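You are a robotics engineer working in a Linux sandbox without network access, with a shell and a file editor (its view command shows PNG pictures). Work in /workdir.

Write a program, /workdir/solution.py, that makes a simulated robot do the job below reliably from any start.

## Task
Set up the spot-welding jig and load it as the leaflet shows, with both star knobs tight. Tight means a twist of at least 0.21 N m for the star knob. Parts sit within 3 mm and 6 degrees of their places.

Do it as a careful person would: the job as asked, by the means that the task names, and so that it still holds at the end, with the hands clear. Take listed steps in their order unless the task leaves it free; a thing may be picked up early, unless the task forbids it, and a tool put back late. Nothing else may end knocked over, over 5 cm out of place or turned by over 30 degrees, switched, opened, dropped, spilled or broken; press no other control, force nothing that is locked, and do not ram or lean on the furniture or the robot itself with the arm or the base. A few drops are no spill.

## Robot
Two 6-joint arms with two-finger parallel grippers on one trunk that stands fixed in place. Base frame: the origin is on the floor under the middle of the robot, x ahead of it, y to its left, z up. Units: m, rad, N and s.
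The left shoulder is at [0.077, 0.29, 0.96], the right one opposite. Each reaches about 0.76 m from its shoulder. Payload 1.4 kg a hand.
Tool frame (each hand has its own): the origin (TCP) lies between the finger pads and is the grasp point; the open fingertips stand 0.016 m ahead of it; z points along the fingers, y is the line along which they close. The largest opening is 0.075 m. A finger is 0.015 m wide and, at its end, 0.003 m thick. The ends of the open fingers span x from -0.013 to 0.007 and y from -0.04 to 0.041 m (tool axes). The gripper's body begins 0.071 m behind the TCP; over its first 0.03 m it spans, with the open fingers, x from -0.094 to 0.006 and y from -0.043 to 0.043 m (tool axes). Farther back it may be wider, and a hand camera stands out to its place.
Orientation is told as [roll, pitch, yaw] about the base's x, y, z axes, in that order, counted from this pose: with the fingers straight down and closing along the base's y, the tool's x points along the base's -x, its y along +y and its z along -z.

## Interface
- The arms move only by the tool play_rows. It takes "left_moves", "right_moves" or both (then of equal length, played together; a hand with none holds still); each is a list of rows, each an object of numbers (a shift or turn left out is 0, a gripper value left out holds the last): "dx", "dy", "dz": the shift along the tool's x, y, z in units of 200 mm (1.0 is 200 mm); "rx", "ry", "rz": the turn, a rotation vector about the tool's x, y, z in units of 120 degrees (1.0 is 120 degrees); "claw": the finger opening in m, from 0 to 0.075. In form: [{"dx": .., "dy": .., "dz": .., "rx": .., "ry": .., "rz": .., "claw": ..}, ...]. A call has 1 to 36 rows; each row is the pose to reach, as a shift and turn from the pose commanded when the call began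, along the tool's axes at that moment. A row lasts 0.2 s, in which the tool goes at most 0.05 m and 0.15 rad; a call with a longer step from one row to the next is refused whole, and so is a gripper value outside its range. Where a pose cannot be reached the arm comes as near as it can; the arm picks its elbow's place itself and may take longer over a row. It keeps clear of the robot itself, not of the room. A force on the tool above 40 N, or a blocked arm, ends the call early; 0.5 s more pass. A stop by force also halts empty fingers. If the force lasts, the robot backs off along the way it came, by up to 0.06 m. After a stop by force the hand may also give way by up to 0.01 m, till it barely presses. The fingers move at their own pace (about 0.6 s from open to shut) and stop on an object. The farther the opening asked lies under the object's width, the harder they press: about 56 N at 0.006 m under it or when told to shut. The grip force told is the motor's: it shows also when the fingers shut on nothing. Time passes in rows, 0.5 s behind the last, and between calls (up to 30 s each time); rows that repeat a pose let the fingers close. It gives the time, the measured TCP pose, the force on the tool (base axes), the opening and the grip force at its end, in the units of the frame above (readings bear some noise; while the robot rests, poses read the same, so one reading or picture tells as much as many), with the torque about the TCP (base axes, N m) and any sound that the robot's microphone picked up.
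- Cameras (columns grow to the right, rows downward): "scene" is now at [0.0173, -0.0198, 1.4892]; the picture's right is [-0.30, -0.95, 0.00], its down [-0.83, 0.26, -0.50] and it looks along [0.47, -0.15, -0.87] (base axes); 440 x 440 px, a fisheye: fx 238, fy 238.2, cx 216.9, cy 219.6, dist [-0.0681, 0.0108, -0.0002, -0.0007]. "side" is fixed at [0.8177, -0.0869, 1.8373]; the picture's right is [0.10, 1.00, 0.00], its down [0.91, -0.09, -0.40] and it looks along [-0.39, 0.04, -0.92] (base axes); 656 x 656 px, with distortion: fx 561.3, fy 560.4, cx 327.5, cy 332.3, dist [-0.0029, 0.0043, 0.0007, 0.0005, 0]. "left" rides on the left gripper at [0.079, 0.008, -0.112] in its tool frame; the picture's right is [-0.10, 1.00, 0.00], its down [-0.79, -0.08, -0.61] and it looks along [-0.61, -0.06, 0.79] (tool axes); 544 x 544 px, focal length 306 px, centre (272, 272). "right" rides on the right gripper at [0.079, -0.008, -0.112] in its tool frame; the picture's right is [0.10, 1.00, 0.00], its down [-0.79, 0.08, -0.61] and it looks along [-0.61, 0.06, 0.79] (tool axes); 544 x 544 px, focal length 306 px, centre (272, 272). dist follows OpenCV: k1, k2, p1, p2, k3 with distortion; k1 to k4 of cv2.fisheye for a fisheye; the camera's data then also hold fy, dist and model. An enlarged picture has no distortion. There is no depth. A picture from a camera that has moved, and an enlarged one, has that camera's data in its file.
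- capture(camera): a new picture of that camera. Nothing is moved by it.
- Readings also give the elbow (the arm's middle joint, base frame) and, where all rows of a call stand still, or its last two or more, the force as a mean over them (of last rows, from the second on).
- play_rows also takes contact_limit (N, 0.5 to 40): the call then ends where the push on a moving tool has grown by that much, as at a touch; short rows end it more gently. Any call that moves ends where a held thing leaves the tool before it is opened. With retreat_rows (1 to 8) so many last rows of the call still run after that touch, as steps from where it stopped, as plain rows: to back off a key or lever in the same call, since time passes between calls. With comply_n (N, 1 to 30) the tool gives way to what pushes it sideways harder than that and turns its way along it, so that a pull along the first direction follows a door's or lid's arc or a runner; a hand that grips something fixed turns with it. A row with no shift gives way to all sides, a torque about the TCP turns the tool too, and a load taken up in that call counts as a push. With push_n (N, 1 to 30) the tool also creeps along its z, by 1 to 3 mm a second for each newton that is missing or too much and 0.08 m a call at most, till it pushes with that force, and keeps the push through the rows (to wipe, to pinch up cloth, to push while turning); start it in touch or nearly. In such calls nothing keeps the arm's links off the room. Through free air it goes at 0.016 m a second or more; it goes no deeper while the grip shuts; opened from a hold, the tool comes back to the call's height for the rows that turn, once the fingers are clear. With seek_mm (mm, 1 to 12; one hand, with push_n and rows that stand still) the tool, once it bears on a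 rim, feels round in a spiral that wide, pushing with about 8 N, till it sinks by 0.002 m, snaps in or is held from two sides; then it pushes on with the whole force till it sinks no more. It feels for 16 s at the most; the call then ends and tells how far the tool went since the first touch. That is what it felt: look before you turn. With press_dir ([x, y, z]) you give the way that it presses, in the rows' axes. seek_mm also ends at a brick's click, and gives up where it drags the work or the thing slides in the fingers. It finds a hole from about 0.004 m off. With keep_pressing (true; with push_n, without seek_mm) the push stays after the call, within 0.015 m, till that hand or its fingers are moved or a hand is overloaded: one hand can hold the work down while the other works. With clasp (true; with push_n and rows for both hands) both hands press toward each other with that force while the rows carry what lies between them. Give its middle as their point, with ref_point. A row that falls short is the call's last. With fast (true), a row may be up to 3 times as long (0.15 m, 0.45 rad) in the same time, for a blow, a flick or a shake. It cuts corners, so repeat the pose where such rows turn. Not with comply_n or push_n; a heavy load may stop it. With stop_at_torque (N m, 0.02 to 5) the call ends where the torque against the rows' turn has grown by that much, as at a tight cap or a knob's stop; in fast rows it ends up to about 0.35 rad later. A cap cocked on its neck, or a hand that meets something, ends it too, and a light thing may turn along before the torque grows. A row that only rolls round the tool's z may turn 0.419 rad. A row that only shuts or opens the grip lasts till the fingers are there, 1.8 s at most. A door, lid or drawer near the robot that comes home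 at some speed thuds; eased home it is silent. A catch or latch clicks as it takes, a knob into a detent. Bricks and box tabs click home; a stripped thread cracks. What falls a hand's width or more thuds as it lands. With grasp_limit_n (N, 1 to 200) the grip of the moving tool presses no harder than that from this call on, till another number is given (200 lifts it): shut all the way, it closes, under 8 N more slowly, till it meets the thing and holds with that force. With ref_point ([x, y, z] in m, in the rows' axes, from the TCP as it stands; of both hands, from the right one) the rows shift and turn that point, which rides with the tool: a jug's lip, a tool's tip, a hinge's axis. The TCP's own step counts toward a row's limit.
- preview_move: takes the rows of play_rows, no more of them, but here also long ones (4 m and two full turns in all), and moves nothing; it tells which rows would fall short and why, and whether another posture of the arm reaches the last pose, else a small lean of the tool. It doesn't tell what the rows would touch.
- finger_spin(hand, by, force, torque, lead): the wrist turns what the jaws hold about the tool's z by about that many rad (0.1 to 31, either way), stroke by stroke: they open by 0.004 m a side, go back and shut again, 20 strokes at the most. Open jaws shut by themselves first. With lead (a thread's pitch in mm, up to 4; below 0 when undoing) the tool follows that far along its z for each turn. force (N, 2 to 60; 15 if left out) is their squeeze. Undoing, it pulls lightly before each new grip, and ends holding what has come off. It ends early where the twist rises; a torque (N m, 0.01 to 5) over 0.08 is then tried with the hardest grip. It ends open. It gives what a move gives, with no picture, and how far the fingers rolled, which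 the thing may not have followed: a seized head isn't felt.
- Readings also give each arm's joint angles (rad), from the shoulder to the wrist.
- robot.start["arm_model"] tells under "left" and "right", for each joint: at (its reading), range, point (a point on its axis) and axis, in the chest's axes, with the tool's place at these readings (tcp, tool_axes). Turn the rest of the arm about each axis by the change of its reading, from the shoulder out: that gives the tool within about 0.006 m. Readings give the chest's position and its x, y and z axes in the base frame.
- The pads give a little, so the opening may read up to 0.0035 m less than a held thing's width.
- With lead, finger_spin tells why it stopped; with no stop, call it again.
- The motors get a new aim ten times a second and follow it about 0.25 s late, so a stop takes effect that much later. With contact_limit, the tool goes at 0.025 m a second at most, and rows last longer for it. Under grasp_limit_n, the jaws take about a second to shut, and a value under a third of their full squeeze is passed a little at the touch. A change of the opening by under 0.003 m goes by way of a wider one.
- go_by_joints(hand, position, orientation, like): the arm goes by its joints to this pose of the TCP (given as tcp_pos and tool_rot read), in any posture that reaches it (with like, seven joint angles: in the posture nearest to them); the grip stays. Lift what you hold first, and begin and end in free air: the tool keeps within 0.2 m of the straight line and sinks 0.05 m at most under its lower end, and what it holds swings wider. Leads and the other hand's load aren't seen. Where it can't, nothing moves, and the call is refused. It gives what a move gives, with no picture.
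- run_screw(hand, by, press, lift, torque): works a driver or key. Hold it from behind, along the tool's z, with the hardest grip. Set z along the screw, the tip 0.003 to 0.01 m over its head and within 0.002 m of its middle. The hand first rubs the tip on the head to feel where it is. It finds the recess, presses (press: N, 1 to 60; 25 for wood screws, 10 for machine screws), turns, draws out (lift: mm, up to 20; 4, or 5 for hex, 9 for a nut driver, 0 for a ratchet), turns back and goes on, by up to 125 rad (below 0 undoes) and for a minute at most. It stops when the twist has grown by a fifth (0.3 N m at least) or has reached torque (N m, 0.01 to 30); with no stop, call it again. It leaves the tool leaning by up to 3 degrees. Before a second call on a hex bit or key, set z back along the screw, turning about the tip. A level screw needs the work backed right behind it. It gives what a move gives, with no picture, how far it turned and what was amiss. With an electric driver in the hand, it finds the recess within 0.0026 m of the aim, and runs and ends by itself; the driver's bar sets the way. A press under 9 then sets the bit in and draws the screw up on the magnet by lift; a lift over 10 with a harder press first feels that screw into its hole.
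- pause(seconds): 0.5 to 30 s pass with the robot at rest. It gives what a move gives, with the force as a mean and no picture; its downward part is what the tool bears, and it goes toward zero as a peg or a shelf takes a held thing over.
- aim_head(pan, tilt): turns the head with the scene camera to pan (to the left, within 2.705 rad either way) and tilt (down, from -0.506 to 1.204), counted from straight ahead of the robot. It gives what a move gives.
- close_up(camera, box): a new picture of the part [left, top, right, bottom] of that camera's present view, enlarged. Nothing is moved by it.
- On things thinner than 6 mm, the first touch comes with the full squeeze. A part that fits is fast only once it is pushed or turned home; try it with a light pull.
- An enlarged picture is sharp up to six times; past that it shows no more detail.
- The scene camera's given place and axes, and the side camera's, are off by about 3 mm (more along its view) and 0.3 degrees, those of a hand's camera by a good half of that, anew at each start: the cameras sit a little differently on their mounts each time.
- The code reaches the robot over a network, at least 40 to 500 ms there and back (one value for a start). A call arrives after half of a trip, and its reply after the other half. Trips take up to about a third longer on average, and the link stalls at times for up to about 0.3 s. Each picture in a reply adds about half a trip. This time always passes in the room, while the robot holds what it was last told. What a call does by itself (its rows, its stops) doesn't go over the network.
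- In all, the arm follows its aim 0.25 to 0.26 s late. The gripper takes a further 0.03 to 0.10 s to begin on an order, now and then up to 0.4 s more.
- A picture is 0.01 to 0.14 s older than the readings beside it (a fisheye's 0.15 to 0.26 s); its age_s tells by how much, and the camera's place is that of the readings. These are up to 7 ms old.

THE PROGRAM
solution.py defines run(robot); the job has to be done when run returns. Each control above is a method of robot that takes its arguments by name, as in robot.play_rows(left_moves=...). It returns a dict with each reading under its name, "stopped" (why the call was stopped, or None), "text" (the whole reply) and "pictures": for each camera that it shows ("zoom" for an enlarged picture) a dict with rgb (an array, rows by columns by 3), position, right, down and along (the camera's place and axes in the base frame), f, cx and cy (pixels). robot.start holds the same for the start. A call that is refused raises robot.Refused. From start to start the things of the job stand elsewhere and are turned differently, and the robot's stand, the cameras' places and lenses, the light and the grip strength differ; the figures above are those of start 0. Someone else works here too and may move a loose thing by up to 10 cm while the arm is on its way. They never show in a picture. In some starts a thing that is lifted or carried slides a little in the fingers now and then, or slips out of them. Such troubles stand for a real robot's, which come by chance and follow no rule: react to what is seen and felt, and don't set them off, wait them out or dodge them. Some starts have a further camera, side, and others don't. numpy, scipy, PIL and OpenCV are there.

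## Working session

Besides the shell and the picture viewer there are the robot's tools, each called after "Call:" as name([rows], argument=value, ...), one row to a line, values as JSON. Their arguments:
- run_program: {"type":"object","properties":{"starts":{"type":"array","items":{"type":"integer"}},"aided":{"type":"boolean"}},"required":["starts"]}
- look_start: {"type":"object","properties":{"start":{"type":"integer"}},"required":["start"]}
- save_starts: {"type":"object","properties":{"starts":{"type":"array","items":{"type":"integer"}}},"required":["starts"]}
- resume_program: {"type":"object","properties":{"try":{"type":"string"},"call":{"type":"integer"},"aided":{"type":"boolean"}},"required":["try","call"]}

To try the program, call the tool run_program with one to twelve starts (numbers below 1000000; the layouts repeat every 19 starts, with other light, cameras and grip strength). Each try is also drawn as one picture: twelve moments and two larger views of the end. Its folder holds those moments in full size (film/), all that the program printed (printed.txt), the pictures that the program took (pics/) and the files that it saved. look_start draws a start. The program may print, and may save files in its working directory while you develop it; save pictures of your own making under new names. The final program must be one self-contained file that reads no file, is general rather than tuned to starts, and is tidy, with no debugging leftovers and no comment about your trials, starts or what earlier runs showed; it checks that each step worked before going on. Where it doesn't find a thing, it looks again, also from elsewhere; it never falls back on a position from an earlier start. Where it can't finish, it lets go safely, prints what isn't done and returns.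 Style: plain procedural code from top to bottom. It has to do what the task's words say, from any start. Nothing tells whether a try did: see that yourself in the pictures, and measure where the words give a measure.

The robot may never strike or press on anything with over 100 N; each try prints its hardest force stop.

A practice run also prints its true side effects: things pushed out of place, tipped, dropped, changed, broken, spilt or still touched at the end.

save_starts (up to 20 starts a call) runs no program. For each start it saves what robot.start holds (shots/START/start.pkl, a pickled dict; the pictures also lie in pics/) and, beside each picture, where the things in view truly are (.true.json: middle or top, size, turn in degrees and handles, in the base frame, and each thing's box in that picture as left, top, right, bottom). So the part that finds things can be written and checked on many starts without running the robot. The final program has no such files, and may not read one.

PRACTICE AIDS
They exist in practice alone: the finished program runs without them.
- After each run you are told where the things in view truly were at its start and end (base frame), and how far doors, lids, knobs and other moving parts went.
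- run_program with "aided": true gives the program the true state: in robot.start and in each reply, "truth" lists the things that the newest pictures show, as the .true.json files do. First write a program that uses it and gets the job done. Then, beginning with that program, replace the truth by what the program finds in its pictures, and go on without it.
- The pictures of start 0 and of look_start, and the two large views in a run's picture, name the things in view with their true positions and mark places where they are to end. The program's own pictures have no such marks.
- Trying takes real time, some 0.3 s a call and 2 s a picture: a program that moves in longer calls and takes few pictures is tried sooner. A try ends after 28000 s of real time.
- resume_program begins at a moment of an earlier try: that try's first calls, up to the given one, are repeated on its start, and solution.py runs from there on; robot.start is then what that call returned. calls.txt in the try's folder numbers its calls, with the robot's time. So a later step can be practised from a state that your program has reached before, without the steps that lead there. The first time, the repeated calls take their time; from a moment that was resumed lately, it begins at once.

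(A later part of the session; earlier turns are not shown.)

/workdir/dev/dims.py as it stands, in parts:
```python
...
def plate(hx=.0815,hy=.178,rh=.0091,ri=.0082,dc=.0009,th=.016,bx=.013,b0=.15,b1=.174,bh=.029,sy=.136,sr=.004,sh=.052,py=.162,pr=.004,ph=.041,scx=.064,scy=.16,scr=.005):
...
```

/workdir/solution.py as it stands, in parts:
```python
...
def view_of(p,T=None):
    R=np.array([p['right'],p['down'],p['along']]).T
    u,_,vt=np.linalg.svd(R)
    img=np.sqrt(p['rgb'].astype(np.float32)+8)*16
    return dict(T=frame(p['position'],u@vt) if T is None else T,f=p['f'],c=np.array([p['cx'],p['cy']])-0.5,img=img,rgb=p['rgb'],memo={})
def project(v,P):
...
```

View /workdir/v/a.png

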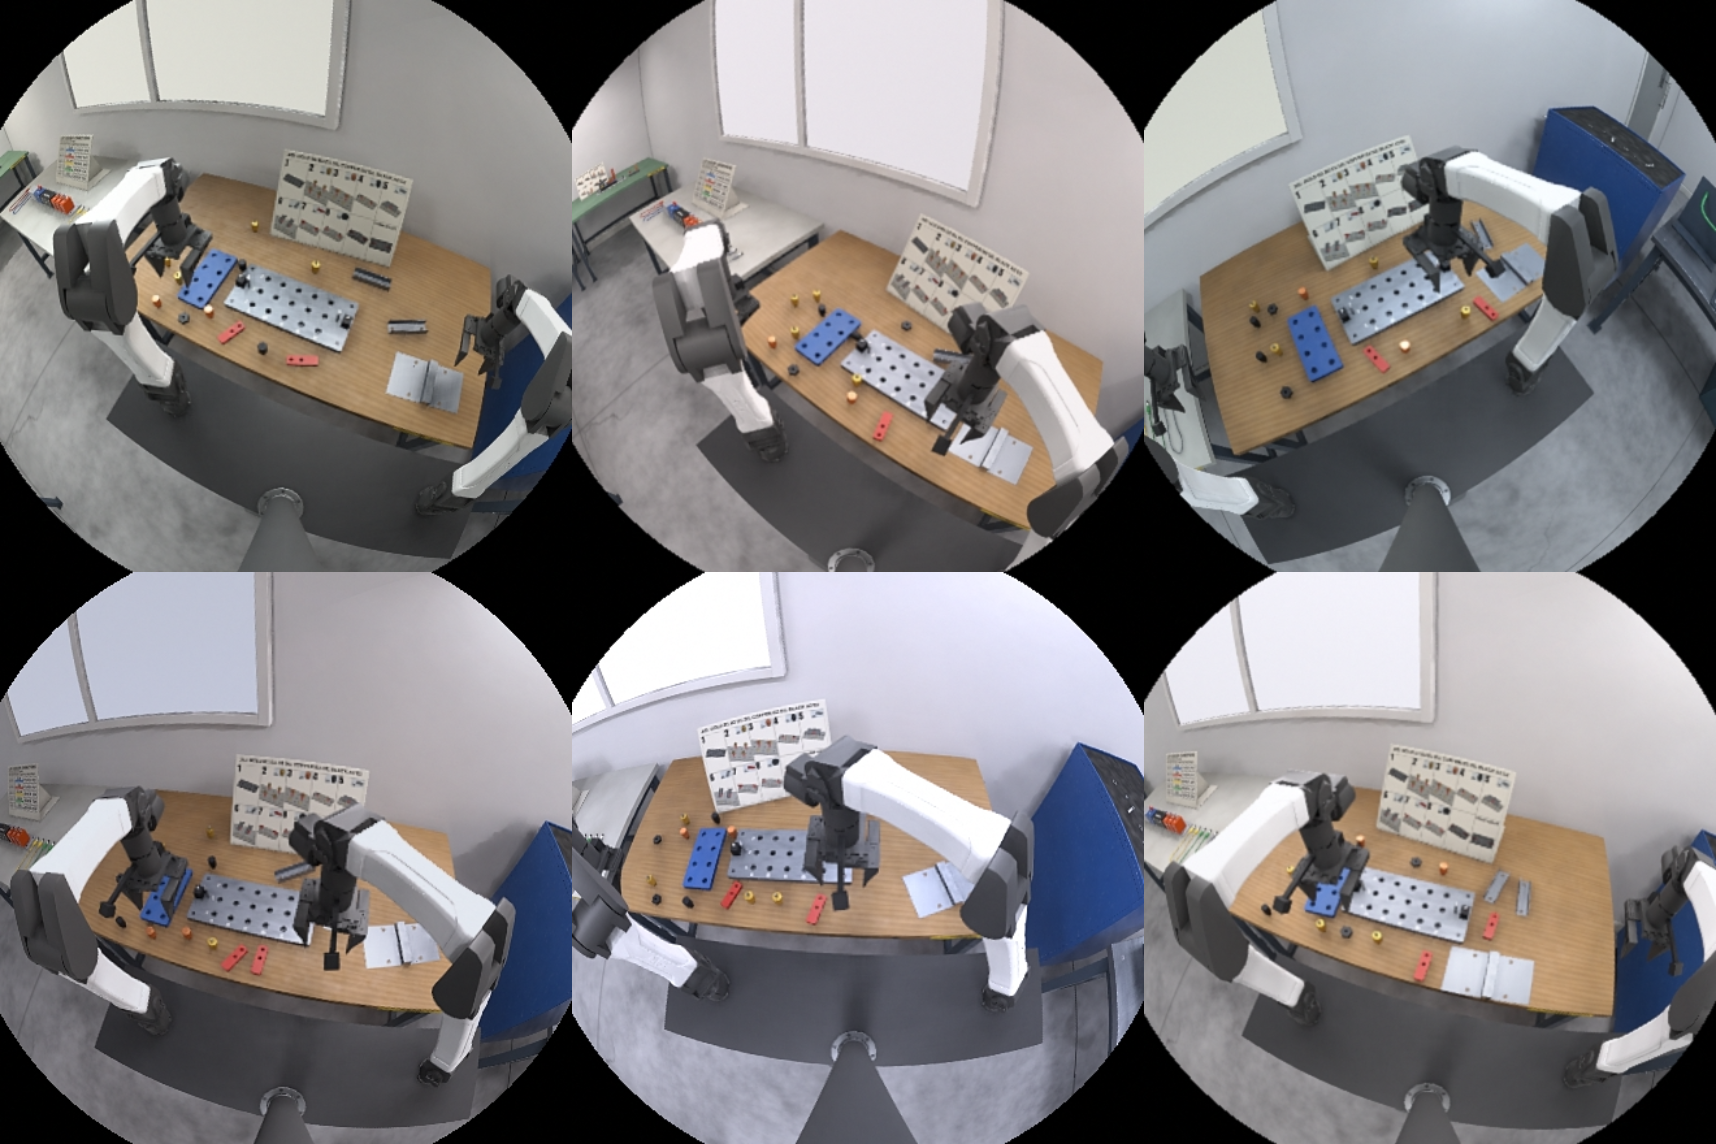

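```bash
mkdir -p /workdir/src && cd /workdir/src; cat > p1_geom.py <<'E'
"""Sets up the spot-welding jig and loads it as its leaflet shows.

The head camera finds the jig and the loose parts by fitting their known edges. Each arm is
calibrated on the jig's plate. A part goes to its place in one or more hops (it is set down
and taken anew where one grasp or one arm cannot do it), guided by the hand's camera.
Lengths are in m, angles in rad; a pose is a 4 x 4 matrix in the base frame.
"""
from types import SimpleNamespace as Record

import cv2
import numpy as np
from scipy.spatial import ConvexHull
from scipy.spatial.transform import Rotation

X, Y, Z = np.eye(3)
MM = 0.001
DEG = np.pi / 180
job = Record()


# ---------------------------------------------------------------- poses

def norm(v):
    return np.linalg.norm(v, axis=-1)


def unit(v):
    return v / (norm(v)[..., None] + 1e-12)


def rot(vector):
    return Rotation.from_rotvec(vector).as_matrix()


def rotvec(R):
    return Rotation.from_matrix(R).as_rotvec()


def frame(p=(0, 0, 0), R=np.eye(3)):
    p, R = np.asarray(p, float), np.asarray(R, float)
    T = np.zeros(np.broadcast_shapes(p.shape[:-1], R.shape[:-2]) + (4, 4))
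    T[..., :3, :3], T[..., :3, 3], T[..., 3, 3] = R, p, 1
    return T


def turn(axis, angle):
    angle = np.asarray(angle, float)
    return frame(R=rot(angle.reshape(-1, 1) * axis).reshape(angle.shape + (3, 3)))


def inv(T):
    R = np.swapaxes(T[..., :3, :3], -1, -2)
    return frame(-(R @ T[..., :3, 3:])[..., 0], R)


def apply(T, points):
    return np.asarray(points) @ np.swapaxes(T[..., :3, :3], -1, -2) + (
        T[:3, 3] if T.ndim == 2 else T[..., None, :3, 3])


def nudge(d):
    d = np.asarray(d, float)
    return frame(d[..., :3], rot(d[..., 3:]))


def offset(A, B):
    """The shift and the turn, in base axes, that take pose B to pose A."""
    R = A[..., :3, :3] @ np.swapaxes(B[..., :3, :3], -1, -2)
    return np.concatenate([A[..., :3, 3] - B[..., :3, 3], rotvec(R)], -1)


def lifted(T, height):
    return frame(Z * height) @ T


def heading(T):
    return np.arctan2(T[1, 0], T[0, 0])


def wrapped(angle, period=2 * np.pi):
    return (angle + period / 2) % period - period / 2


E
cat > p2_shapes.py <<'E'
# ---------------------------------------------------------------- the things' shapes
# An edge is a set of rows: point, direction, dark side (0 if unknown) and the side from which
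# it shows (0 if from any). Solids are convex and hide what lies behind them. Rods are upright
# cylinders, whose outline depends on the view. All of these are given in mm.

def line(a, b, step=3, facing=(0, 0, 0)):
    a, b = np.array(a, float), np.array(b, float)
    n = max(2, int(norm(b - a) / step))
    points = a + (b - a) * (np.arange(n)[:, None] + 0.5) / n
    return np.c_[points, np.tile(np.r_[unit(b - a), 0, facing], (n, 1))]


def circle(x, y, z, r, n=24, dark=0, facing=(0, 0), lobes=0.0):
    a = (np.arange(n) + 0.5) * 2 * np.pi / n
    out, along = np.c_[np.cos(a), np.sin(a), 0 * a], np.c_[-np.sin(a), np.cos(a), 0 * a]
    radius = (r + lobes * np.cos(6 * a))[:, None]
    along = unit(along * radius - out * 6 * lobes * np.sin(6 * a)[:, None])
    side = np.cross(along, Z) * facing[0] + Z * facing[1]
    return np.c_[(x, y, z) + out * radius, along, np.full(n, dark), side]


def rectangle(x0, x1, y0, y1, z, corner=0, step=3):
    return np.vstack([line((x0 + corner, y, z), (x1 - corner, y, z), step) for y in (y0, y1)]
                     + [line((x, y0 + corner, z), (x, y1 - corner, z), step) for x in (x0, x1)])


def box(x0, x1, y0, y1, z0, z1):
    return np.array([(x, y, z) for x in (x0, x1) for y in (y0, y1) for z in (z0, z1)], float)


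def drum(x, y, rings, n=16):
    a = np.arange(n) * 2 * np.pi / n
    return np.vstack([np.c_[x + r * np.cos(a), y + r * np.sin(a), np.full(n, z)] for r, z in rings])


def patch(xs, ys, zs):
    return np.stack(np.meshgrid(xs, ys, zs), -1).reshape(-1, 3).astype(float)


def planes(points):
    return np.unique(ConvexHull(points).equations.round(5), axis=0)


def shape(edges, solids, rods=(), skin=None, **facts):
    edges = np.vstack(edges)
    edges[:, :3] *= MM
    return Record(edges=edges, hulls=[s * MM for s in solids], solids=[planes(s * MM) for s in solids],
                  rods=rods, skin=None if skin is None else skin * MM, **facts)


def post_shape(pin):
    edges = [circle(0, 0, 42, 11.6, 32), circle(0, 0, 41.1, 12.5, 32, facing=(1, 1)),
             circle(0, 0, 14.2, 12.5, 32), circle(0, 0, 1.3, 8)]
    solids = [drum(0, 0, [(12.5, 14), (12.5, 41.1), (11.6, 42)], 24), drum(0, 0, [(8, 0), (8, 14)])]
    rods = [(0, 0, 12.5, 15, 40), (0, 0, 8, 1, 14)]
    if pin:
        edges.append(circle(0, 0, 42, 4, 12))
        solids.append(drum(0, 0, [(4, 42), (4, 48), (1.3, 56)], 12))
        rods.append((0, 0, 4, 42, 48))
    skin = drum(0, 0, [(12.5, 19), (12.5, 27), (12.5, 35), (8, 42), (8, 7)], 12)
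    return shape(edges, solids, rods, skin, width=25 * MM, middle=26 * MM, turns=0)


def knob_shape():
    edges = [circle(0, 0, 18, 15, 60, lobes=1.3), circle(0, 0, 17.1, 15.85, 60, facing=(1, 1), lobes=1.3),
             circle(0, 0, 7.3, 15.85, 60, facing=(1, 0), lobes=1.3), circle(0, 0, 18, 4.1, 20, dark=1)]
    solids = [drum(0, 0, [(15.8, 7.3), (15.8, 16.5)], 12), drum(0, 0, [(9, 0), (9, 7.3)], 12)]
    return shape(edges, solids, (), drum(0, 0, [(7, 18), (12, 18)], 12),
                 width=32 * MM, middle=10 * MM, turns=6)


def strap_shape():
    edges = [rectangle(-41, 41, -13, 13, z, corner=4) for z in (0.3, 11.7)]
    for x in (3, 29):
        edges += [circle(x, 0, 12, 5.4, dark=1), circle(x, 0, 11.15, 4.55, dark=1, facing=(-1, 1))]
    skin = np.vstack([patch(np.linspace(-36, 36, 9), (-9, 9), 12), patch((-33, -23, -13, 16), 0, 12)])
    return shape(edges, [box(-41, 41, -13, 13, 0, 11.2)], (), skin, width=26 * MM, middle=6 * MM, turns=1)


def channel_shape():
    edges, solids = [], [box(-62, 62, -17.4, 17.4, 0, 1)]
    for s in (-1, 1):
        edges += [circle(50 * s, 0, 1, 4.8), line((62 * s, -17, 0.8), (62 * s, 17, 0.8)),
                  line((-62, 17.3 * s, 21.6), (62, 17.3 * s, 21.6), 4),
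                  line((-62, 17.4 * s, 0), (62, 17.4 * s, 0), 4, facing=Y * s),
                  line((-62, 16.3 * s, 1.2), (62, 16.3 * s, 1.2), 8, facing=-Y * s)]
        edges += [line((x, 17.2 * s, 0), (x, 17.2 * s, 21.6)) for x in (-62, 62)]
        solids.append(box(-62, 62, 16.4 * s, 17.4 * s, 0, 21.6))
    skin = np.vstack([patch(np.linspace(-40, 40, 7), (-10, 0, 10), 1.2), patch((-57, 57), (-11, 11), 1.2),
                      patch(np.linspace(-54, 54, 7), (-16.3, 16.3), 14)])
    return shape(edges, solids, (), skin, width=35 * MM, middle=7 * MM, turns=2)


def panel_shape():
    edges = [circle(x, y, 1, 4.8) for x in (-50, 50) for y in (-50, 50)]
    for s in (-1, 1):
        edges += [line((-64, y * s, z), (64, y * s, z), 5) for y, z in ((115.9, 0.8), (12.8, 19.3), (13.1, 1.2))]
        edges.append(line((64 * s, -13, 19.3), (64 * s, 13, 19.3)))
        for x in (-64, 64):
            edges += [line((x, 13 * s, 0.8), (x, 116 * s, 0.8), 5), line((x, 12.9 * s, 1), (x, 12.9 * s, 19))]
    solids = [box(-64, 64, -116, 116, 0, 1), box(-64, 64, -12.9, 12.9, 0, 19.3)]
    skin = np.vstack([patch((-57, -30, 0, 30, 57), (-108, -80, -35, 35, 80, 108), 1.2), patch((-50, 0, 50), 0, 19.3)])
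    return shape(edges, solids, (), skin, width=26 * MM, middle=3 * MM, turns=2)


def holder_shape():
    edges = [rectangle(-105, 105, -50, 50, z, corner=8, step=6) for z in (0, 18)]
    skin = patch(np.linspace(-98, 98, 5), (-44, 0, 44), 18)
    return shape(edges, [box(-105, 105, -50, 50, 0, 18)], (), skin, middle=9 * MM, turns=2)


def plate_shape():
    edges = [rectangle(-81.8, 81.8, -177.8, 177.8, 0, corner=8, step=6)]
    edges += [circle(x, y, 0, 4.95, 12, dark=1) for x in (-64, 64) for y in (-160, 160)]
    for x, y, _ in patch((-50, 0, 50), (-100, -50, 0, 50, 100), 0):
        edges += [circle(x, y, 0, 9.08, 20, dark=1), circle(x, y, -1, 8.12, 20, dark=1, facing=(-1, 1))]
    solids, rods = [box(-82, 82, -178, 178, -18, -1)], []
    for s in (-1, 1):
        y0, y1 = sorted((150 * s, 174 * s))
        edges += [rectangle(-13.4, 13.4, y0, y1, z, corner=1) for z in (0, 29.2)]
        edges += [line((x, y, 0), (x, y, 29.2)) for x in (-13.4, 13.4) for y in (y0, y1)]
        edges += [circle(0, 136 * s, 51.6, 3.1, 12), circle(0, 162 * s, 40.8, 2.1, 8)]
        solids += [box(-13.4, 13.4, y0, y1, 0, 29.2), drum(0, 136 * s, [(3.9, 0), (3.9, 50.8), (3.1, 51.6)], 12),
                   drum(0, 162 * s, [(4, 29), (4, 38.8), (2.1, 40.8)], 12)]
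        rods += [(0, 136 * s, 3.9, 0, 50), (0, 162 * s, 4.05, 29.2, 38)]
    return shape(edges, solids, rods)


def finger_points(gap, side):
    """Corners of one finger in the tool's frame, in mm."""
    points = np.array([(-2, 0, 17), (8, 0, 17), (-2, 3, 17), (8, 3, 17), (-16, 0, 0), (-16, 7, 0),
                       (-62, 0, -70), (10, 0, -70), (-62, 33, -70), (10, 33, -70)], float)
    return (points + Y * gap / MM / 2) * (1, side, 1)


def gripper_solids(gap):
    hulls = [box(-100, 8, -90, 90, -200, -69), finger_points(gap, 1), finger_points(gap, -1)]
    return [planes(points * MM) for points in hulls]


PLATE = plate_shape()
PLATE_THICKNESS = 18 * MM
SHAPES = {"gold": post_shape(True), "copper": post_shape(False), "black": post_shape(False),
          "panel": panel_shape(), "channel": channel_shape(), "strap": strap_shape(),
          "knob": knob_shape(), "holder": holder_shape()}
POSTS = ("gold", "copper", "black")


E
cat > p3_vision.py <<'E'
# ---------------------------------------------------------------- fitting shapes to pictures

def camera_pose(picture):
    axes = np.array([picture["right"], picture["down"], picture["along"]]).T
    return frame(picture["position"], rot(rotvec(axes)))


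def make_view(picture, pose, hidden=()):
    """A picture with its camera's pose and the solids that block its view."""
    image = np.sqrt(picture["rgb"].astype(np.float32) + 8) * 16
    return Record(T=pose, f=picture["f"], centre=np.array([picture["cx"], picture["cy"]]) - 0.5,
                  rgb=picture["rgb"], image=image, soft=cv2.GaussianBlur(image, (0, 0), 0.8),
                  size=image.shape[0], hidden=list(hidden), maps={})


def project(view, points):
    q = apply(inv(view.T), points)
    return view.f * q[..., :2] / np.maximum(q[..., 2:], 1e-3) + view.centre


def on_level(view, pixels, z):
    """Where the rays through these pixels meet the level z."""
    rays = np.c_[(pixels - view.centre) / view.f, np.ones(len(pixels))] @ view.T[:3, :3].T
    return view.T[:3, 3] + rays * ((z - view.T[2, 3]) / np.minimum(rays[:, 2], -0.05))[:, None]


def placed(solids, T):
    return [faces @ inv(T) for faces in solids]


def blocked(points, eye, solids, margin):
    hidden = np.zeros(len(points), bool)
    for faces in solids:
        a = points @ faces[:, :3].T + faces[:, 3] - margin
        b = faces[:, :3] @ eye + faces[:, 3] - margin
        near = np.flatnonzero(~(a[:, b > 0] > 0).any(1))
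        a = a[near]
        t = a / np.where(np.abs(a - b) < 1e-12, 1e-12, a - b)
        hidden[near] |= np.where(a > 0, t, 0).max(1) < np.where(b > 0, t, 1).min(1)
    return hidden


def in_sight(sh, T, view, points, hidden):
    """Which of these points of the shape the view shows."""
    world = apply(T, points)
    pixels = project(view, world)
    seen = ((pixels > 3) & (pixels < view.size - 4)).all(1)
    seen[seen] = ~blocked(points[seen], apply(inv(T), view.T[:3, 3]), sh.solids, -0.3 * MM)
    seen[seen] = ~blocked(world[seen], view.T[:3, 3], hidden, -0.3 * MM)
    seen[seen] = ~blocked(world[seen], view.T[:3, 3], view.hidden, 0.5 * MM)
    return seen


def outline(sh, T, view, hidden=()):
    """The edge points of the shape that the view shows, in the shape's own frame."""
    eye = apply(inv(T), view.T[:3, 3])
    edges = [sh.edges]
    for x, y, r, z0, z1 in sh.rods:
        d = eye[:2] / MM - (x, y)
        for side in (-1, 1) if norm(d) > 1.2 * r else ():
            a = np.arctan2(d[1], d[0]) + side * np.arccos(r / norm(d))
            p = (x + r * np.cos(a), y + r * np.sin(a))
            edges.append(line((*p, z0), (*p, z1), 2) * np.r_[[MM] * 3, [1] * 7])
    edges = np.vstack(edges)
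    edges = edges[((eye - edges[:, :3]) * edges[:, 7:]).sum(1) >= 0]
    return edges[in_sight(sh, T, view, edges[:, :3], hidden)]


def edge_maps(view, shrink):
    """How near each pixel of the shrunk picture is to an edge, for eight directions."""
    if shrink not in view.maps:
        n = round(view.size / shrink)
        image = cv2.GaussianBlur(cv2.resize(view.image, (n, n), interpolation=cv2.INTER_AREA), (0, 0), 0.7)
        gx, gy = cv2.Sobel(image, cv2.CV_32F, 1, 0) / 8, cv2.Sobel(image, cv2.CV_32F, 0, 1) / 8
        xx, xy, yy = (cv2.transform(g, np.full((1, 3), 1 / 3)) for g in (gx * gx, gx * gy, gy * gy))
        angles = np.arange(8) * np.pi / 8
        maps = np.array([np.sqrt(np.abs(xx * c * c + xy * (2 * c * s) + yy * s * s))
                         for c, s in zip(np.cos(angles).tolist(), np.sin(angles).tolist())])
        maps = np.maximum(maps - np.roll(maps, 4, 0), 0)
        maps = [cv2.GaussianBlur(m / (m + 4), (0, 0), 0.8) for m in maps]
        view.maps[shrink] = np.pad([m - 0.6 * cv2.blur(m, (15, 15)) for m in maps], ((0, 0), (1, 1), (1, 1)))
    return view.maps[shrink]


def match(edges, poses, view, shrink, most=200):
    """For each pose, how well the edges lie on edges of the picture."""
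    if len(edges) < 8:
        return np.zeros(len(poses))
    edges = edges[np.linspace(0, len(edges) - 1, min(most, len(edges))).astype(int)].astype(np.float32)
    maps = edge_maps(view, shrink)
    n = maps.shape[1] - 2
    A = (inv(view.T) @ poses).astype(np.float32)
    q, d = ((A[:, :3, :3].reshape(-1, 3) @ e.T).reshape(len(A), 3, -1) for e in (edges[:, :3], edges[:, 3:6]))
    q += A[:, :3, 3:]
    u, v = q[:, 0] / q[:, 2], q[:, 1] / q[:, 2]
    way = np.rint(np.arctan2(d[:, 0] - u * d[:, 2], v * d[:, 2] - d[:, 1]) * (8 / np.pi)).astype(int) % 8
    col, row = (((w * view.f + (c + 0.5)) * (n / view.size) + 1).clip(0, n + 1).astype(int)
                for w, c in zip((u, v), view.centre.tolist()))
    return maps[way, row, col].mean(1)


def search(sh, T, view, pivot, sigma, shrinks, hidden=(), tries=1500):
    """The best matching pose near T, found coarse to fine; sigma is its doubt about the pivot."""
    rng = np.random.default_rng(0)
    sigma = np.maximum(sigma, 1e-7)
    best, spread, found = np.zeros((1, 6)), 1.0, T
    for shrink in shrinks:
        steps = np.vstack([best, best[rng.integers(len(best), size=tries)]
                           + rng.normal(size=(tries, 6)) * sigma * spread])
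        poses = pivot @ nudge(steps) @ (inv(pivot) @ T)
        score = match(outline(sh, found, view, hidden), poses, view, shrink)
        order = np.argsort(0.001 * ((steps / sigma) ** 2).sum(1) - score)[:15]
        best, found, spread = steps[order], poses[order[0]], spread * 0.4
    return found, score[order[0]]


def edge_candidates(view, pixels, normals, dark, reach):
    """Offsets along the normals at which the picture has edges, and their weights."""
    steps = np.arange(-reach - 2, reach + 2.01, 0.5)
    across = np.c_[normals[:, 1], -normals[:, 0]]
    profile = 0
    for aside in (-1.5, 0, 1.5):
        q = ((pixels + aside * across)[:, None] + steps[:, None] * normals[:, None]).astype(np.float32)
        profile = profile + cv2.remap(view.soft, q[..., 0], q[..., 1], cv2.INTER_CUBIC,
                                      borderMode=cv2.BORDER_REPLICATE) / 3
    slope = (profile[:, 3:] - profile[:, :-3]) / 1.5
    g = np.sqrt((slope ** 2).mean(2)) * np.where(slope.mean(2) * dark[:, None] < 0, 0.4, 1)
    left, mid, right = g[:, :-2], g[:, 1:-1], g[:, 2:]
    peak = (mid >= left) & (mid > right)
    where = steps[1:-4] + 0.75 + peak * 0.25 * (right - left) / np.maximum(2 * mid - left - right, 1e-6)
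    return where, peak * mid ** 2 / (mid ** 2 + 4) * mid / (g.max(1, keepdims=True) + 1e-6)


def refine(items, T, views, pivot, sigma, start=None, hidden=(), reaches=(5, 3, 2)):
    """Fits a rigid group of (shape, place in the group) to the views' edges; T is the prior pose."""
    sigma = np.maximum(sigma, 1e-7)
    fit = Record(T=T if start is None else start, share=0.0, count=0, info=np.zeros((6, 6)))
    for reach in reaches:
        rows = []
        for i, (sh, place) in enumerate(items):
            pose = fit.T @ place
            others = [s for j, (o, p) in enumerate(items) if j != i for s in placed(o.solids, fit.T @ p)]
            for view in views:
                edges = outline(sh, pose, view, others + list(hidden))
                if len(edges) == 0:
                    continue
                points = apply(pose, edges[:, :3])
                pixels = project(view, points)
                along = unit(project(view, points + 1e-4 * edges[:, 3:6] @ pose[:3, :3].T) - pixels)
                normals = np.c_[-along[:, 1], along[:, 0]]
                q = apply(inv(view.T), points)
                a = np.c_[normals, -(normals * q[:, :2]).sum(1) / q[:, 2]] * view.f / q[:, 2:]
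                a = a @ view.T[:3, :3].T @ pivot[:3, :3]
                rows.append((np.c_[a, np.cross(apply(inv(pivot), points), a)],
                             *edge_candidates(view, pixels, normals, edges[:, 6], reach)))
        if not rows:
            break
        J, where, weight = (np.vstack(column) for column in zip(*rows))
        so_far = offset(inv(pivot) @ fit.T @ inv(T) @ pivot, np.eye(4))
        step = np.zeros(6)
        for width in np.geomspace(0.6 * reach, max(0.7, 0.25 * reach), 5):
            w = weight * np.exp(-0.5 * ((where - (J @ step)[:, None]) / width) ** 2)
            trust = w.sum(1) / (w.sum(1) + 0.15)
            target = (w * where).sum(1) / (w.sum(1) + 1e-9)
            weighted = J.T * trust / (2 * max(width, 0.8)) ** 2
            fit.info = weighted @ J
            step = np.linalg.solve(fit.info + np.diag(sigma ** -2.0), weighted @ target - so_far / sigma ** 2)
        fit.T = pivot @ nudge(step) @ inv(pivot) @ fit.T
        fit.share, fit.count = float((trust > 0.45).mean()), len(J)
    return fit


E
cat > p4_arm.py <<'E'
# ---------------------------------------------------------------- the arms
# Joints, alike for both arms: swing, shoulder, elbow, wrist pitch, wrist yaw, roll.

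DOWN = frame(R=np.diag([-1.0, 1.0, -1.0]))
FRICTION = np.array([4, 13, 7, 6, 6, 6]) * 1e-3
SHAKE = np.array([15, -28, 20, 32, 28, 28]) * 1e-3


def make_arm(name, start):
    """Link lengths and joint ranges, taken from the robot's own description."""
    model = start["arm_model"][name]
    side = 1 if name == "left" else -1
    points = np.array(model["point"])[[0, 1, 3, 4, 5, 6]] + start["chest position"]
    at, limits = np.array(model["at"])[[0, 1, 3, 4, 5, 6]], np.array(model["range"])[[0, 1, 3, 4, 5, 6]]
    axis = np.array(model["axis"][5])
    wrist = points[4] - axis * ((points[4] - points[5]) @ axis)
    upper, fore = points[2] - points[1], points[3] - points[2]
    rise = [np.arctan2(v[2], v @ np.cross(model["axis"][1], Z)) for v in (upper, fore)]
    tcp = np.array(model["tool_axes"]) @ (np.array(model["tcp"]) + start["chest position"] - wrist)
    limits = np.sort((limits - [[0], [0], [0], [0], [np.pi / 2], [0]]) * [[-side], [1], [1], [1], [side], [side]])
    arm = Record(name=name, side=side, base=np.r_[points[0, :2], points[1, 2]], tcp=tcp, limits=limits,
                 links=(norm(points[1, :2] - points[0, :2]), norm(upper), norm(fore), norm(wrist - points[3])),
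                 bend=at[2] - rise[0] + rise[1], errors=np.zeros(len(ERROR_SIGMA)), sightings=[], parked=False)
    arm.aim = reading(arm)
    arm.mount = inv(arm.aim) @ camera_pose(start["pictures"][name])
    return arm


def forward(arm, q):
    q = np.asarray(q, float)
    rises = (0 * q[..., 0], np.pi / 2 - q[..., 1], np.pi / 2 + arm.bend - q[..., 1:3].sum(-1),
             np.pi / 2 - q[..., 1:4].sum(-1))
    out = sum(length * np.cos(a) for length, a in zip(arm.links, rises))
    up = sum(length * np.sin(a) for length, a in zip(arm.links, rises))
    return (frame(arm.base) @ turn(Z, q[..., 0]) @ frame(np.stack([out, 0 * out, up], -1))
            @ turn(Y, q[..., 1:4].sum(-1) - np.pi) @ turn(X, q[..., 4]) @ turn(Z, q[..., 5]) @ DOWN @ frame(arm.tcp))


def solve(arm, T):
    """Joint angles for tool poses, and how far they stay from the arm's limits (below 0: out of reach)."""
    wrist = T[..., :3, 3] - T[..., :3, :3] @ arm.tcp - arm.base
    swing = np.arctan2(wrist[..., 1], wrist[..., 0])
    c, s = np.cos(swing), np.sin(swing)
    zx, zy, zz = (T[..., i, 2] for i in range(3))
    pitch = np.arctan2(-(c * zx + s * zy), -zz)
    yaw = np.arcsin(np.clip(c * zy - s * zx, -1, 1))
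    roll = np.arctan2(s * T[..., 0, 0] - c * T[..., 1, 0], c * T[..., 1, 1] - s * T[..., 0, 1])
    stub, upper, fore, last = arm.links
    out = norm(wrist[..., :2]) - stub + last * np.sin(pitch)
    up = wrist[..., 2] + last * np.cos(pitch)
    span = np.hypot(out, up)
    fold = np.arccos(np.clip((span ** 2 - upper ** 2 - fore ** 2) / (2 * upper * fore), -1, 1))
    shoulder = np.pi / 2 - np.arctan2(up, out) - np.arctan2(fore * np.sin(fold), upper + fore * np.cos(fold))
    q = np.stack([swing, shoulder, fold + arm.bend, pitch + np.pi - shoulder - fold - arm.bend, yaw, roll], -1)
    slack = np.minimum(q - arm.limits[:, 0], arm.limits[:, 1] - q).min(-1)
    return q, np.minimum(slack, (upper + fore - span) * 10)


def tool_pose(position, yaw, pitch):
    """Fingers closing level; pitch leans them away from the camera's side."""
    return frame(position) @ turn(Z, yaw) @ turn(Y, -np.asarray(pitch)) @ DOWN


def reading(arm):
    R = Rotation.from_euler("xyz", job.reply[arm.name + "_tool_rot"]).as_matrix()
    return frame(job.reply[arm.name + "_tcp_pos"], R) @ DOWN


def finger_gap(arm):
    return job.reply[arm.name + "_finger_gap"]


# What the readings miss: joint offsets, sag under gravity, the arm's place, the camera's mount.
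ERROR_SIGMA = np.r_[[0.02] * 3, [0.05] * 3, [0.01] * 4, [0.004] * 3, [0.0004] * 3, [0.003] * 3]


def joint_errors(q, errors):
    upper, fore, hand = np.sin(q[..., 1]), np.sin(q[..., 1:3].sum(-1) - 0.24), np.sin(q[..., 1:4].sum(-1))
    sag = np.stack([0 * upper, (upper + 0.7 * fore - 1.3) * errors[6], (fore - 0.9) * errors[7],
                    hand * errors[8], np.sin(q[..., 4]) * errors[9], 0 * upper], -1)
    return errors[:6] + sag


def true_pose(arm, q, errors):
    return frame(errors[10:13]) @ forward(arm, q + joint_errors(q, errors))


def where(arm):
    """The tool's true pose, as well as the calibration tells it."""
    return true_pose(arm, solve(arm, reading(arm))[0], arm.errors)


def joints_for(arm, T):
    """The joint readings at which the tool truly has this pose, and the slack of solve."""
    q, slack = solve(arm, frame(-arm.errors[10:13]) @ T)
    q = q - joint_errors(q, arm.errors)
    return q, np.minimum(slack, np.minimum(q - arm.limits[:, 0], arm.limits[:, 1] - q).min(-1))


def mount(arm, errors):
    return frame(errors[13:16]) @ arm.mount @ frame(R=rot(errors[16:19]))


def call(name, **arguments):
    reply = getattr(job.robot, name)(**arguments)
    if "time" in reply and "left_tcp_pos" in reply:
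        job.reply, job.tiles = reply, {}
    return reply


def play(arm, poses, claw=None, **options):
    """Runs the tool through these poses (as the readings count them); False if it was stopped."""
    arm.parked = False
    for first in range(0, len(poses), 36):
        chunk = np.array(poses[first:first + 36])
        steps = offset(inv(arm.aim) @ chunk, np.eye(4)) / np.r_[[0.2] * 3, [120 * DEG] * 3]
        rows = [dict(zip(("dx", "dy", "dz", "rx", "ry", "rz"), step.tolist())) for step in steps]
        for row in rows if claw is not None else ():
            row["claw"] = float(claw)
        reply = call("play_rows", **{arm.name + "_moves": rows}, **options)
        arm.aim = reading(arm) if reply["stopped"] else chunk[-1]
        if reply["stopped"]:
            return False
    return True


def joint_path(arm, waypoints, step=0.04, angle=0.125):
    """Poses along straight joint moves through the waypoints, none too far from the one before."""
    fine = np.vstack([waypoints[:1]] + [np.linspace(a, b, 41)[1:] for a, b in zip(waypoints, waypoints[1:])])
    poses = forward(arm, fine)
    d = offset(poses[1:], poses[:-1])
    way = np.r_[0, np.cumsum(np.maximum(norm(d[:, :3]) / step, norm(d[:, 3:]) / angle) + 1e-6)]
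    stops = np.linspace(0, way[-1], int(np.ceil(way[-1])) + 1)[1:]
    return list(forward(arm, np.stack([np.interp(stops, way, column) for column in fine.T], -1)))


E
cd ..; cat > build.py <<'E'
import sys,glob
src=''.join(open(f).read() for f in sorted(glob.glob('/workdir/src/p*.py')))
extra=''.join(open(f).read() for f in sys.argv[1:])
open('/workdir/solution.py','w').write(src.rstrip('\n')+'\n'+extra)
open('/workdir/dev/sol.py','w').write(src)
E
cat > dev/proxy.py <<'E'


import pickle as _pk, time as _tm, traceback as _tb
class Proxy:
    def __init__(s,r): s.r=r; s.start=r.start; s.Refused=r.Refused; s.log=[('start',{},r.start,_tm.time())]; s.tag=None
    def __getattr__(s,n):
        def f(**k):
            try: r=getattr(s.r,n)(**k)
            except s.r.Refused as e:
                s.log.append((n,k,'refused '+str(e),_tm.time())); raise
            s.log.append((n,k,r,_tm.time())); return r
        return f
    def note(s,tag,**k): s.log.append(('note',tag,k,_tm.time()))
    def save(s):
        out=[]
        for n,k,r,t in s.log:
            if isinstance(r,dict) and r.get('pictures'):
                r=dict(r); r['pictures']={c:{**p,'rgb':cv2.imencode('.png',p['rgb'])[1]} for c,p in r['pictures'].items()}
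            out.append((n,k,r,t))
        _pk.dump(out,open('log.pkl','wb'))
_run=run
def run(robot):
    p=Proxy(robot)
    try: _run(p)
    finally: p.save()
E
cat > dev/exp1.py <<'E'


def fish(pic,P):
    q=apply(inv(camera_pose(pic)),P); r=norm(q[:2]); t=np.arctan2(r,q[2]); k=pic['dist']
    t=t*(1+sum(k[i]*t**(2*i+2) for i in range(4)))
    return q[:2]/r*t*(pic['f'],pic['fy'])+(pic['cx'],pic['cy'])
def go(arm,q,extra=(),**k): return play(arm,joint_path(arm,[solve(arm,arm.aim)[0],q])+list(extra),**k)
def parkq(arm):
    a=85*DEG*arm.side; return solve(arm,tool_pose(np.r_[arm.base[:2]+0.21*np.array([np.cos(a),np.sin(a)]),0.99],a,0.))[0]
def run(robot):
    job.robot,job.reply=robot,robot.start
    arms=[make_arm(n,robot.start) for n in('left','right')]
    hold=[t for t in robot.start['truth'] if t['name'].startswith('blue')][0]['centre']
    c=np.array([hold[0]+.017,round((hold[1]-0.275)*20)/20,0.758])
    for a in arms: go(a,parkq(a))
    call('aim_head',pan=float(np.arctan2(c[1],c[0])*.5),tilt=1.05)
    pic=call('capture',camera='scene')['pictures']['scene']
    for x in(.36,.63):
        for y in(-.45,-.15,.15,.45):
            u=fish(pic,np.array([x,y+c[1],.75])); robot.note('tile')
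            call('close_up',camera='scene',box=[int(v) for v in np.r_[u-58,u+58]])
    rng=np.random.default_rng(int(job.reply['left_joint angles'][0]*1e4)%1000)
    for a in arms:
        k=0
        while k<12:
            yaw=rng.uniform(-2.5,2.5); pitch=rng.uniform(-.6,.8); T=tool_pose((rng.uniform(.2,.65),c[1]+rng.uniform(-.4,.4),rng.uniform(.86,.95)),yaw,pitch)
            q,sl=solve(a,T); C=T@a.mount; d=apply(inv(C),c)
            if sl<.12 or C[2,3]<.89 or abs(d[0]/d[2])>.4 or not -.6<d[1]/d[2]<-.15 or d[2]<0 or d[2]>.42 or T[1,3]*a.side<-.15 or T[0,3]-.15*T[0,0]>.62: continue
            q0=solve(a,a.aim)[0]
            P=np.array(joint_path(a,[q0,q]))
            if P[:,2,3].min()<.85 or (P@a.mount)[:,2,3].min()<.87: continue
            k+=1; gap=[.075,.05,.025,.0][k%4] if k>4 else .075
            go(a,q,[forward(a,q+SHAKE*(-1)**i*(1-i/12)) for i in range(13)],claw=gap)
            robot.note('cal',h=a.name,aim=a.aim); call('capture',camera=a.name)
            if k in(4,5,6,7): robot.note('finger',h=a.name); call('close_up',camera=a.name,box=[162,170,382,390])
        go(a,parkq(a),claw=.075)
E
python3 build.py dev/exp1.py dev/proxy.py; cd dev; cat > t1.py <<'E'
from sol import *
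import pickle
np.set_printoptions(suppress=True,precision=4,linewidth=170)
for s in (0,7,17):
  st=pickle.load(open(f'../shots/{s}/start.pkl','rb')); job.reply=st
  for n in('left','right'):
    a=make_arm(n,st); q,sl=solve(a,a.aim)
    print(q,st[n+'_joint angles'],sl,np.abs(forward(a,q)-a.aim).max(),np.array(a.links),a.bend,a.tcp)
print(a.limits)
E
python3 t1.py
```

```text
[-0.538   0.2701  1.4936  1.3707 -0.0062  0.54  ] [0.539, 0.271, 0.0, 1.494, 1.372, 1.566, 0.541] 0.16515200023971288 2.220446049250313e-16 [0.02   0.264  0.2522 0.0741] 0.24040508770664637 [ 0.044  -0.      0.1663]
[ 0.4961  0.1965  1.5708  1.3516 -0.002  -0.4939] [0.497, 0.195, 0.0, 1.573, 1.351, 1.574, 0.494] 0.1843213177497891 2.393918396847994e-16 [0.02   0.264  0.2522 0.074 ] 0.23992487900684295 [ 0.044  -0.      0.1663]
[ 1.0293  0.0143  1.7947  1.3281  0.0098 -1.0243] [-1.03, 0.014, 0.0, 1.794, 1.328, 1.581, -1.025] 0.20778992797510476 2.6281060661048627e-16 [0.02   0.264  0.2522 0.074 ] 0.24000163169269648 [0.044  0.0001 0.1662]
[ 0.9217  0.6123  0.9985  1.525  -0.0043 -0.9186] [0.922, 0.614, 0.0, 0.997, 1.525, 1.574, 0.916] 0.010922928535516796 3.8207284558389176e-16 [0.02   0.264  0.2523 0.074 ] 0.24027113231672168 [0.044  0.0001 0.1663]
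[-0.4053  0.0421  1.6488  1.4428  0.0045  0.4053] [0.405, 0.042, 0.0, 1.649, 1.442, 1.576, 0.405] 0.09307380962476319 2.220446049250313e-16 [0.02   0.264  0.2523 0.074 ] 0.2397682107215582 [0.044  0.     0.1663]
[-0.3865  0.1016  1.708   1.3298 -0.011   0.3815] [-0.387, 0.101, 0.0, 1.709, 1.328, 1.581, -0.382] 0.20607476510981293 4.440892098500626e-16 [0.02   0.264  0.2523 0.074 ] 0.24051616914200097 [ 0.044  -0.      0.1663]
[[-2.5831  3.0194]
 [-1.5359  2.0595]
 [ 0.0349  3.0543]
 [-1.5359  1.5359]
 [-1.5359  1.5359]
 [-2.0595  2.0595]]
```

```bash
cd /workdir && ls && ls src dev && wc -l src/*.py && cat build.py
```

```text
build.py
dev
lst.py
mont.py
pics
runs
shots
solution.py
src
start0
v
dev:
base0.py
cal1.pkl
cal1.py
cal2.py
dbg.py
dims.py
eng.py
exp1.py
fr1.py
kin0.py
m1.py
plot.py
proxy.py
room.py
shp.py
sol.py
t1.py
util.py

src:
p1_geom.py
p2_shapes.py
p3_vision.py
p4_arm.py
   83 src/p1_geom.py
  148 src/p2_shapes.py
  172 src/p3_vision.py
  136 src/p4_arm.py
  539 total
import sys,glob
src=''.join(open(f).read() for f in sorted(glob.glob('/workdir/src/p*.py')))
extra=''.join(open(f).read() for f in sys.argv[1:])
open('/workdir/solution.py','w').write(src.rstrip('\n')+'\n'+extra)
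open('/workdir/dev/sol.py','w').write(src)
```

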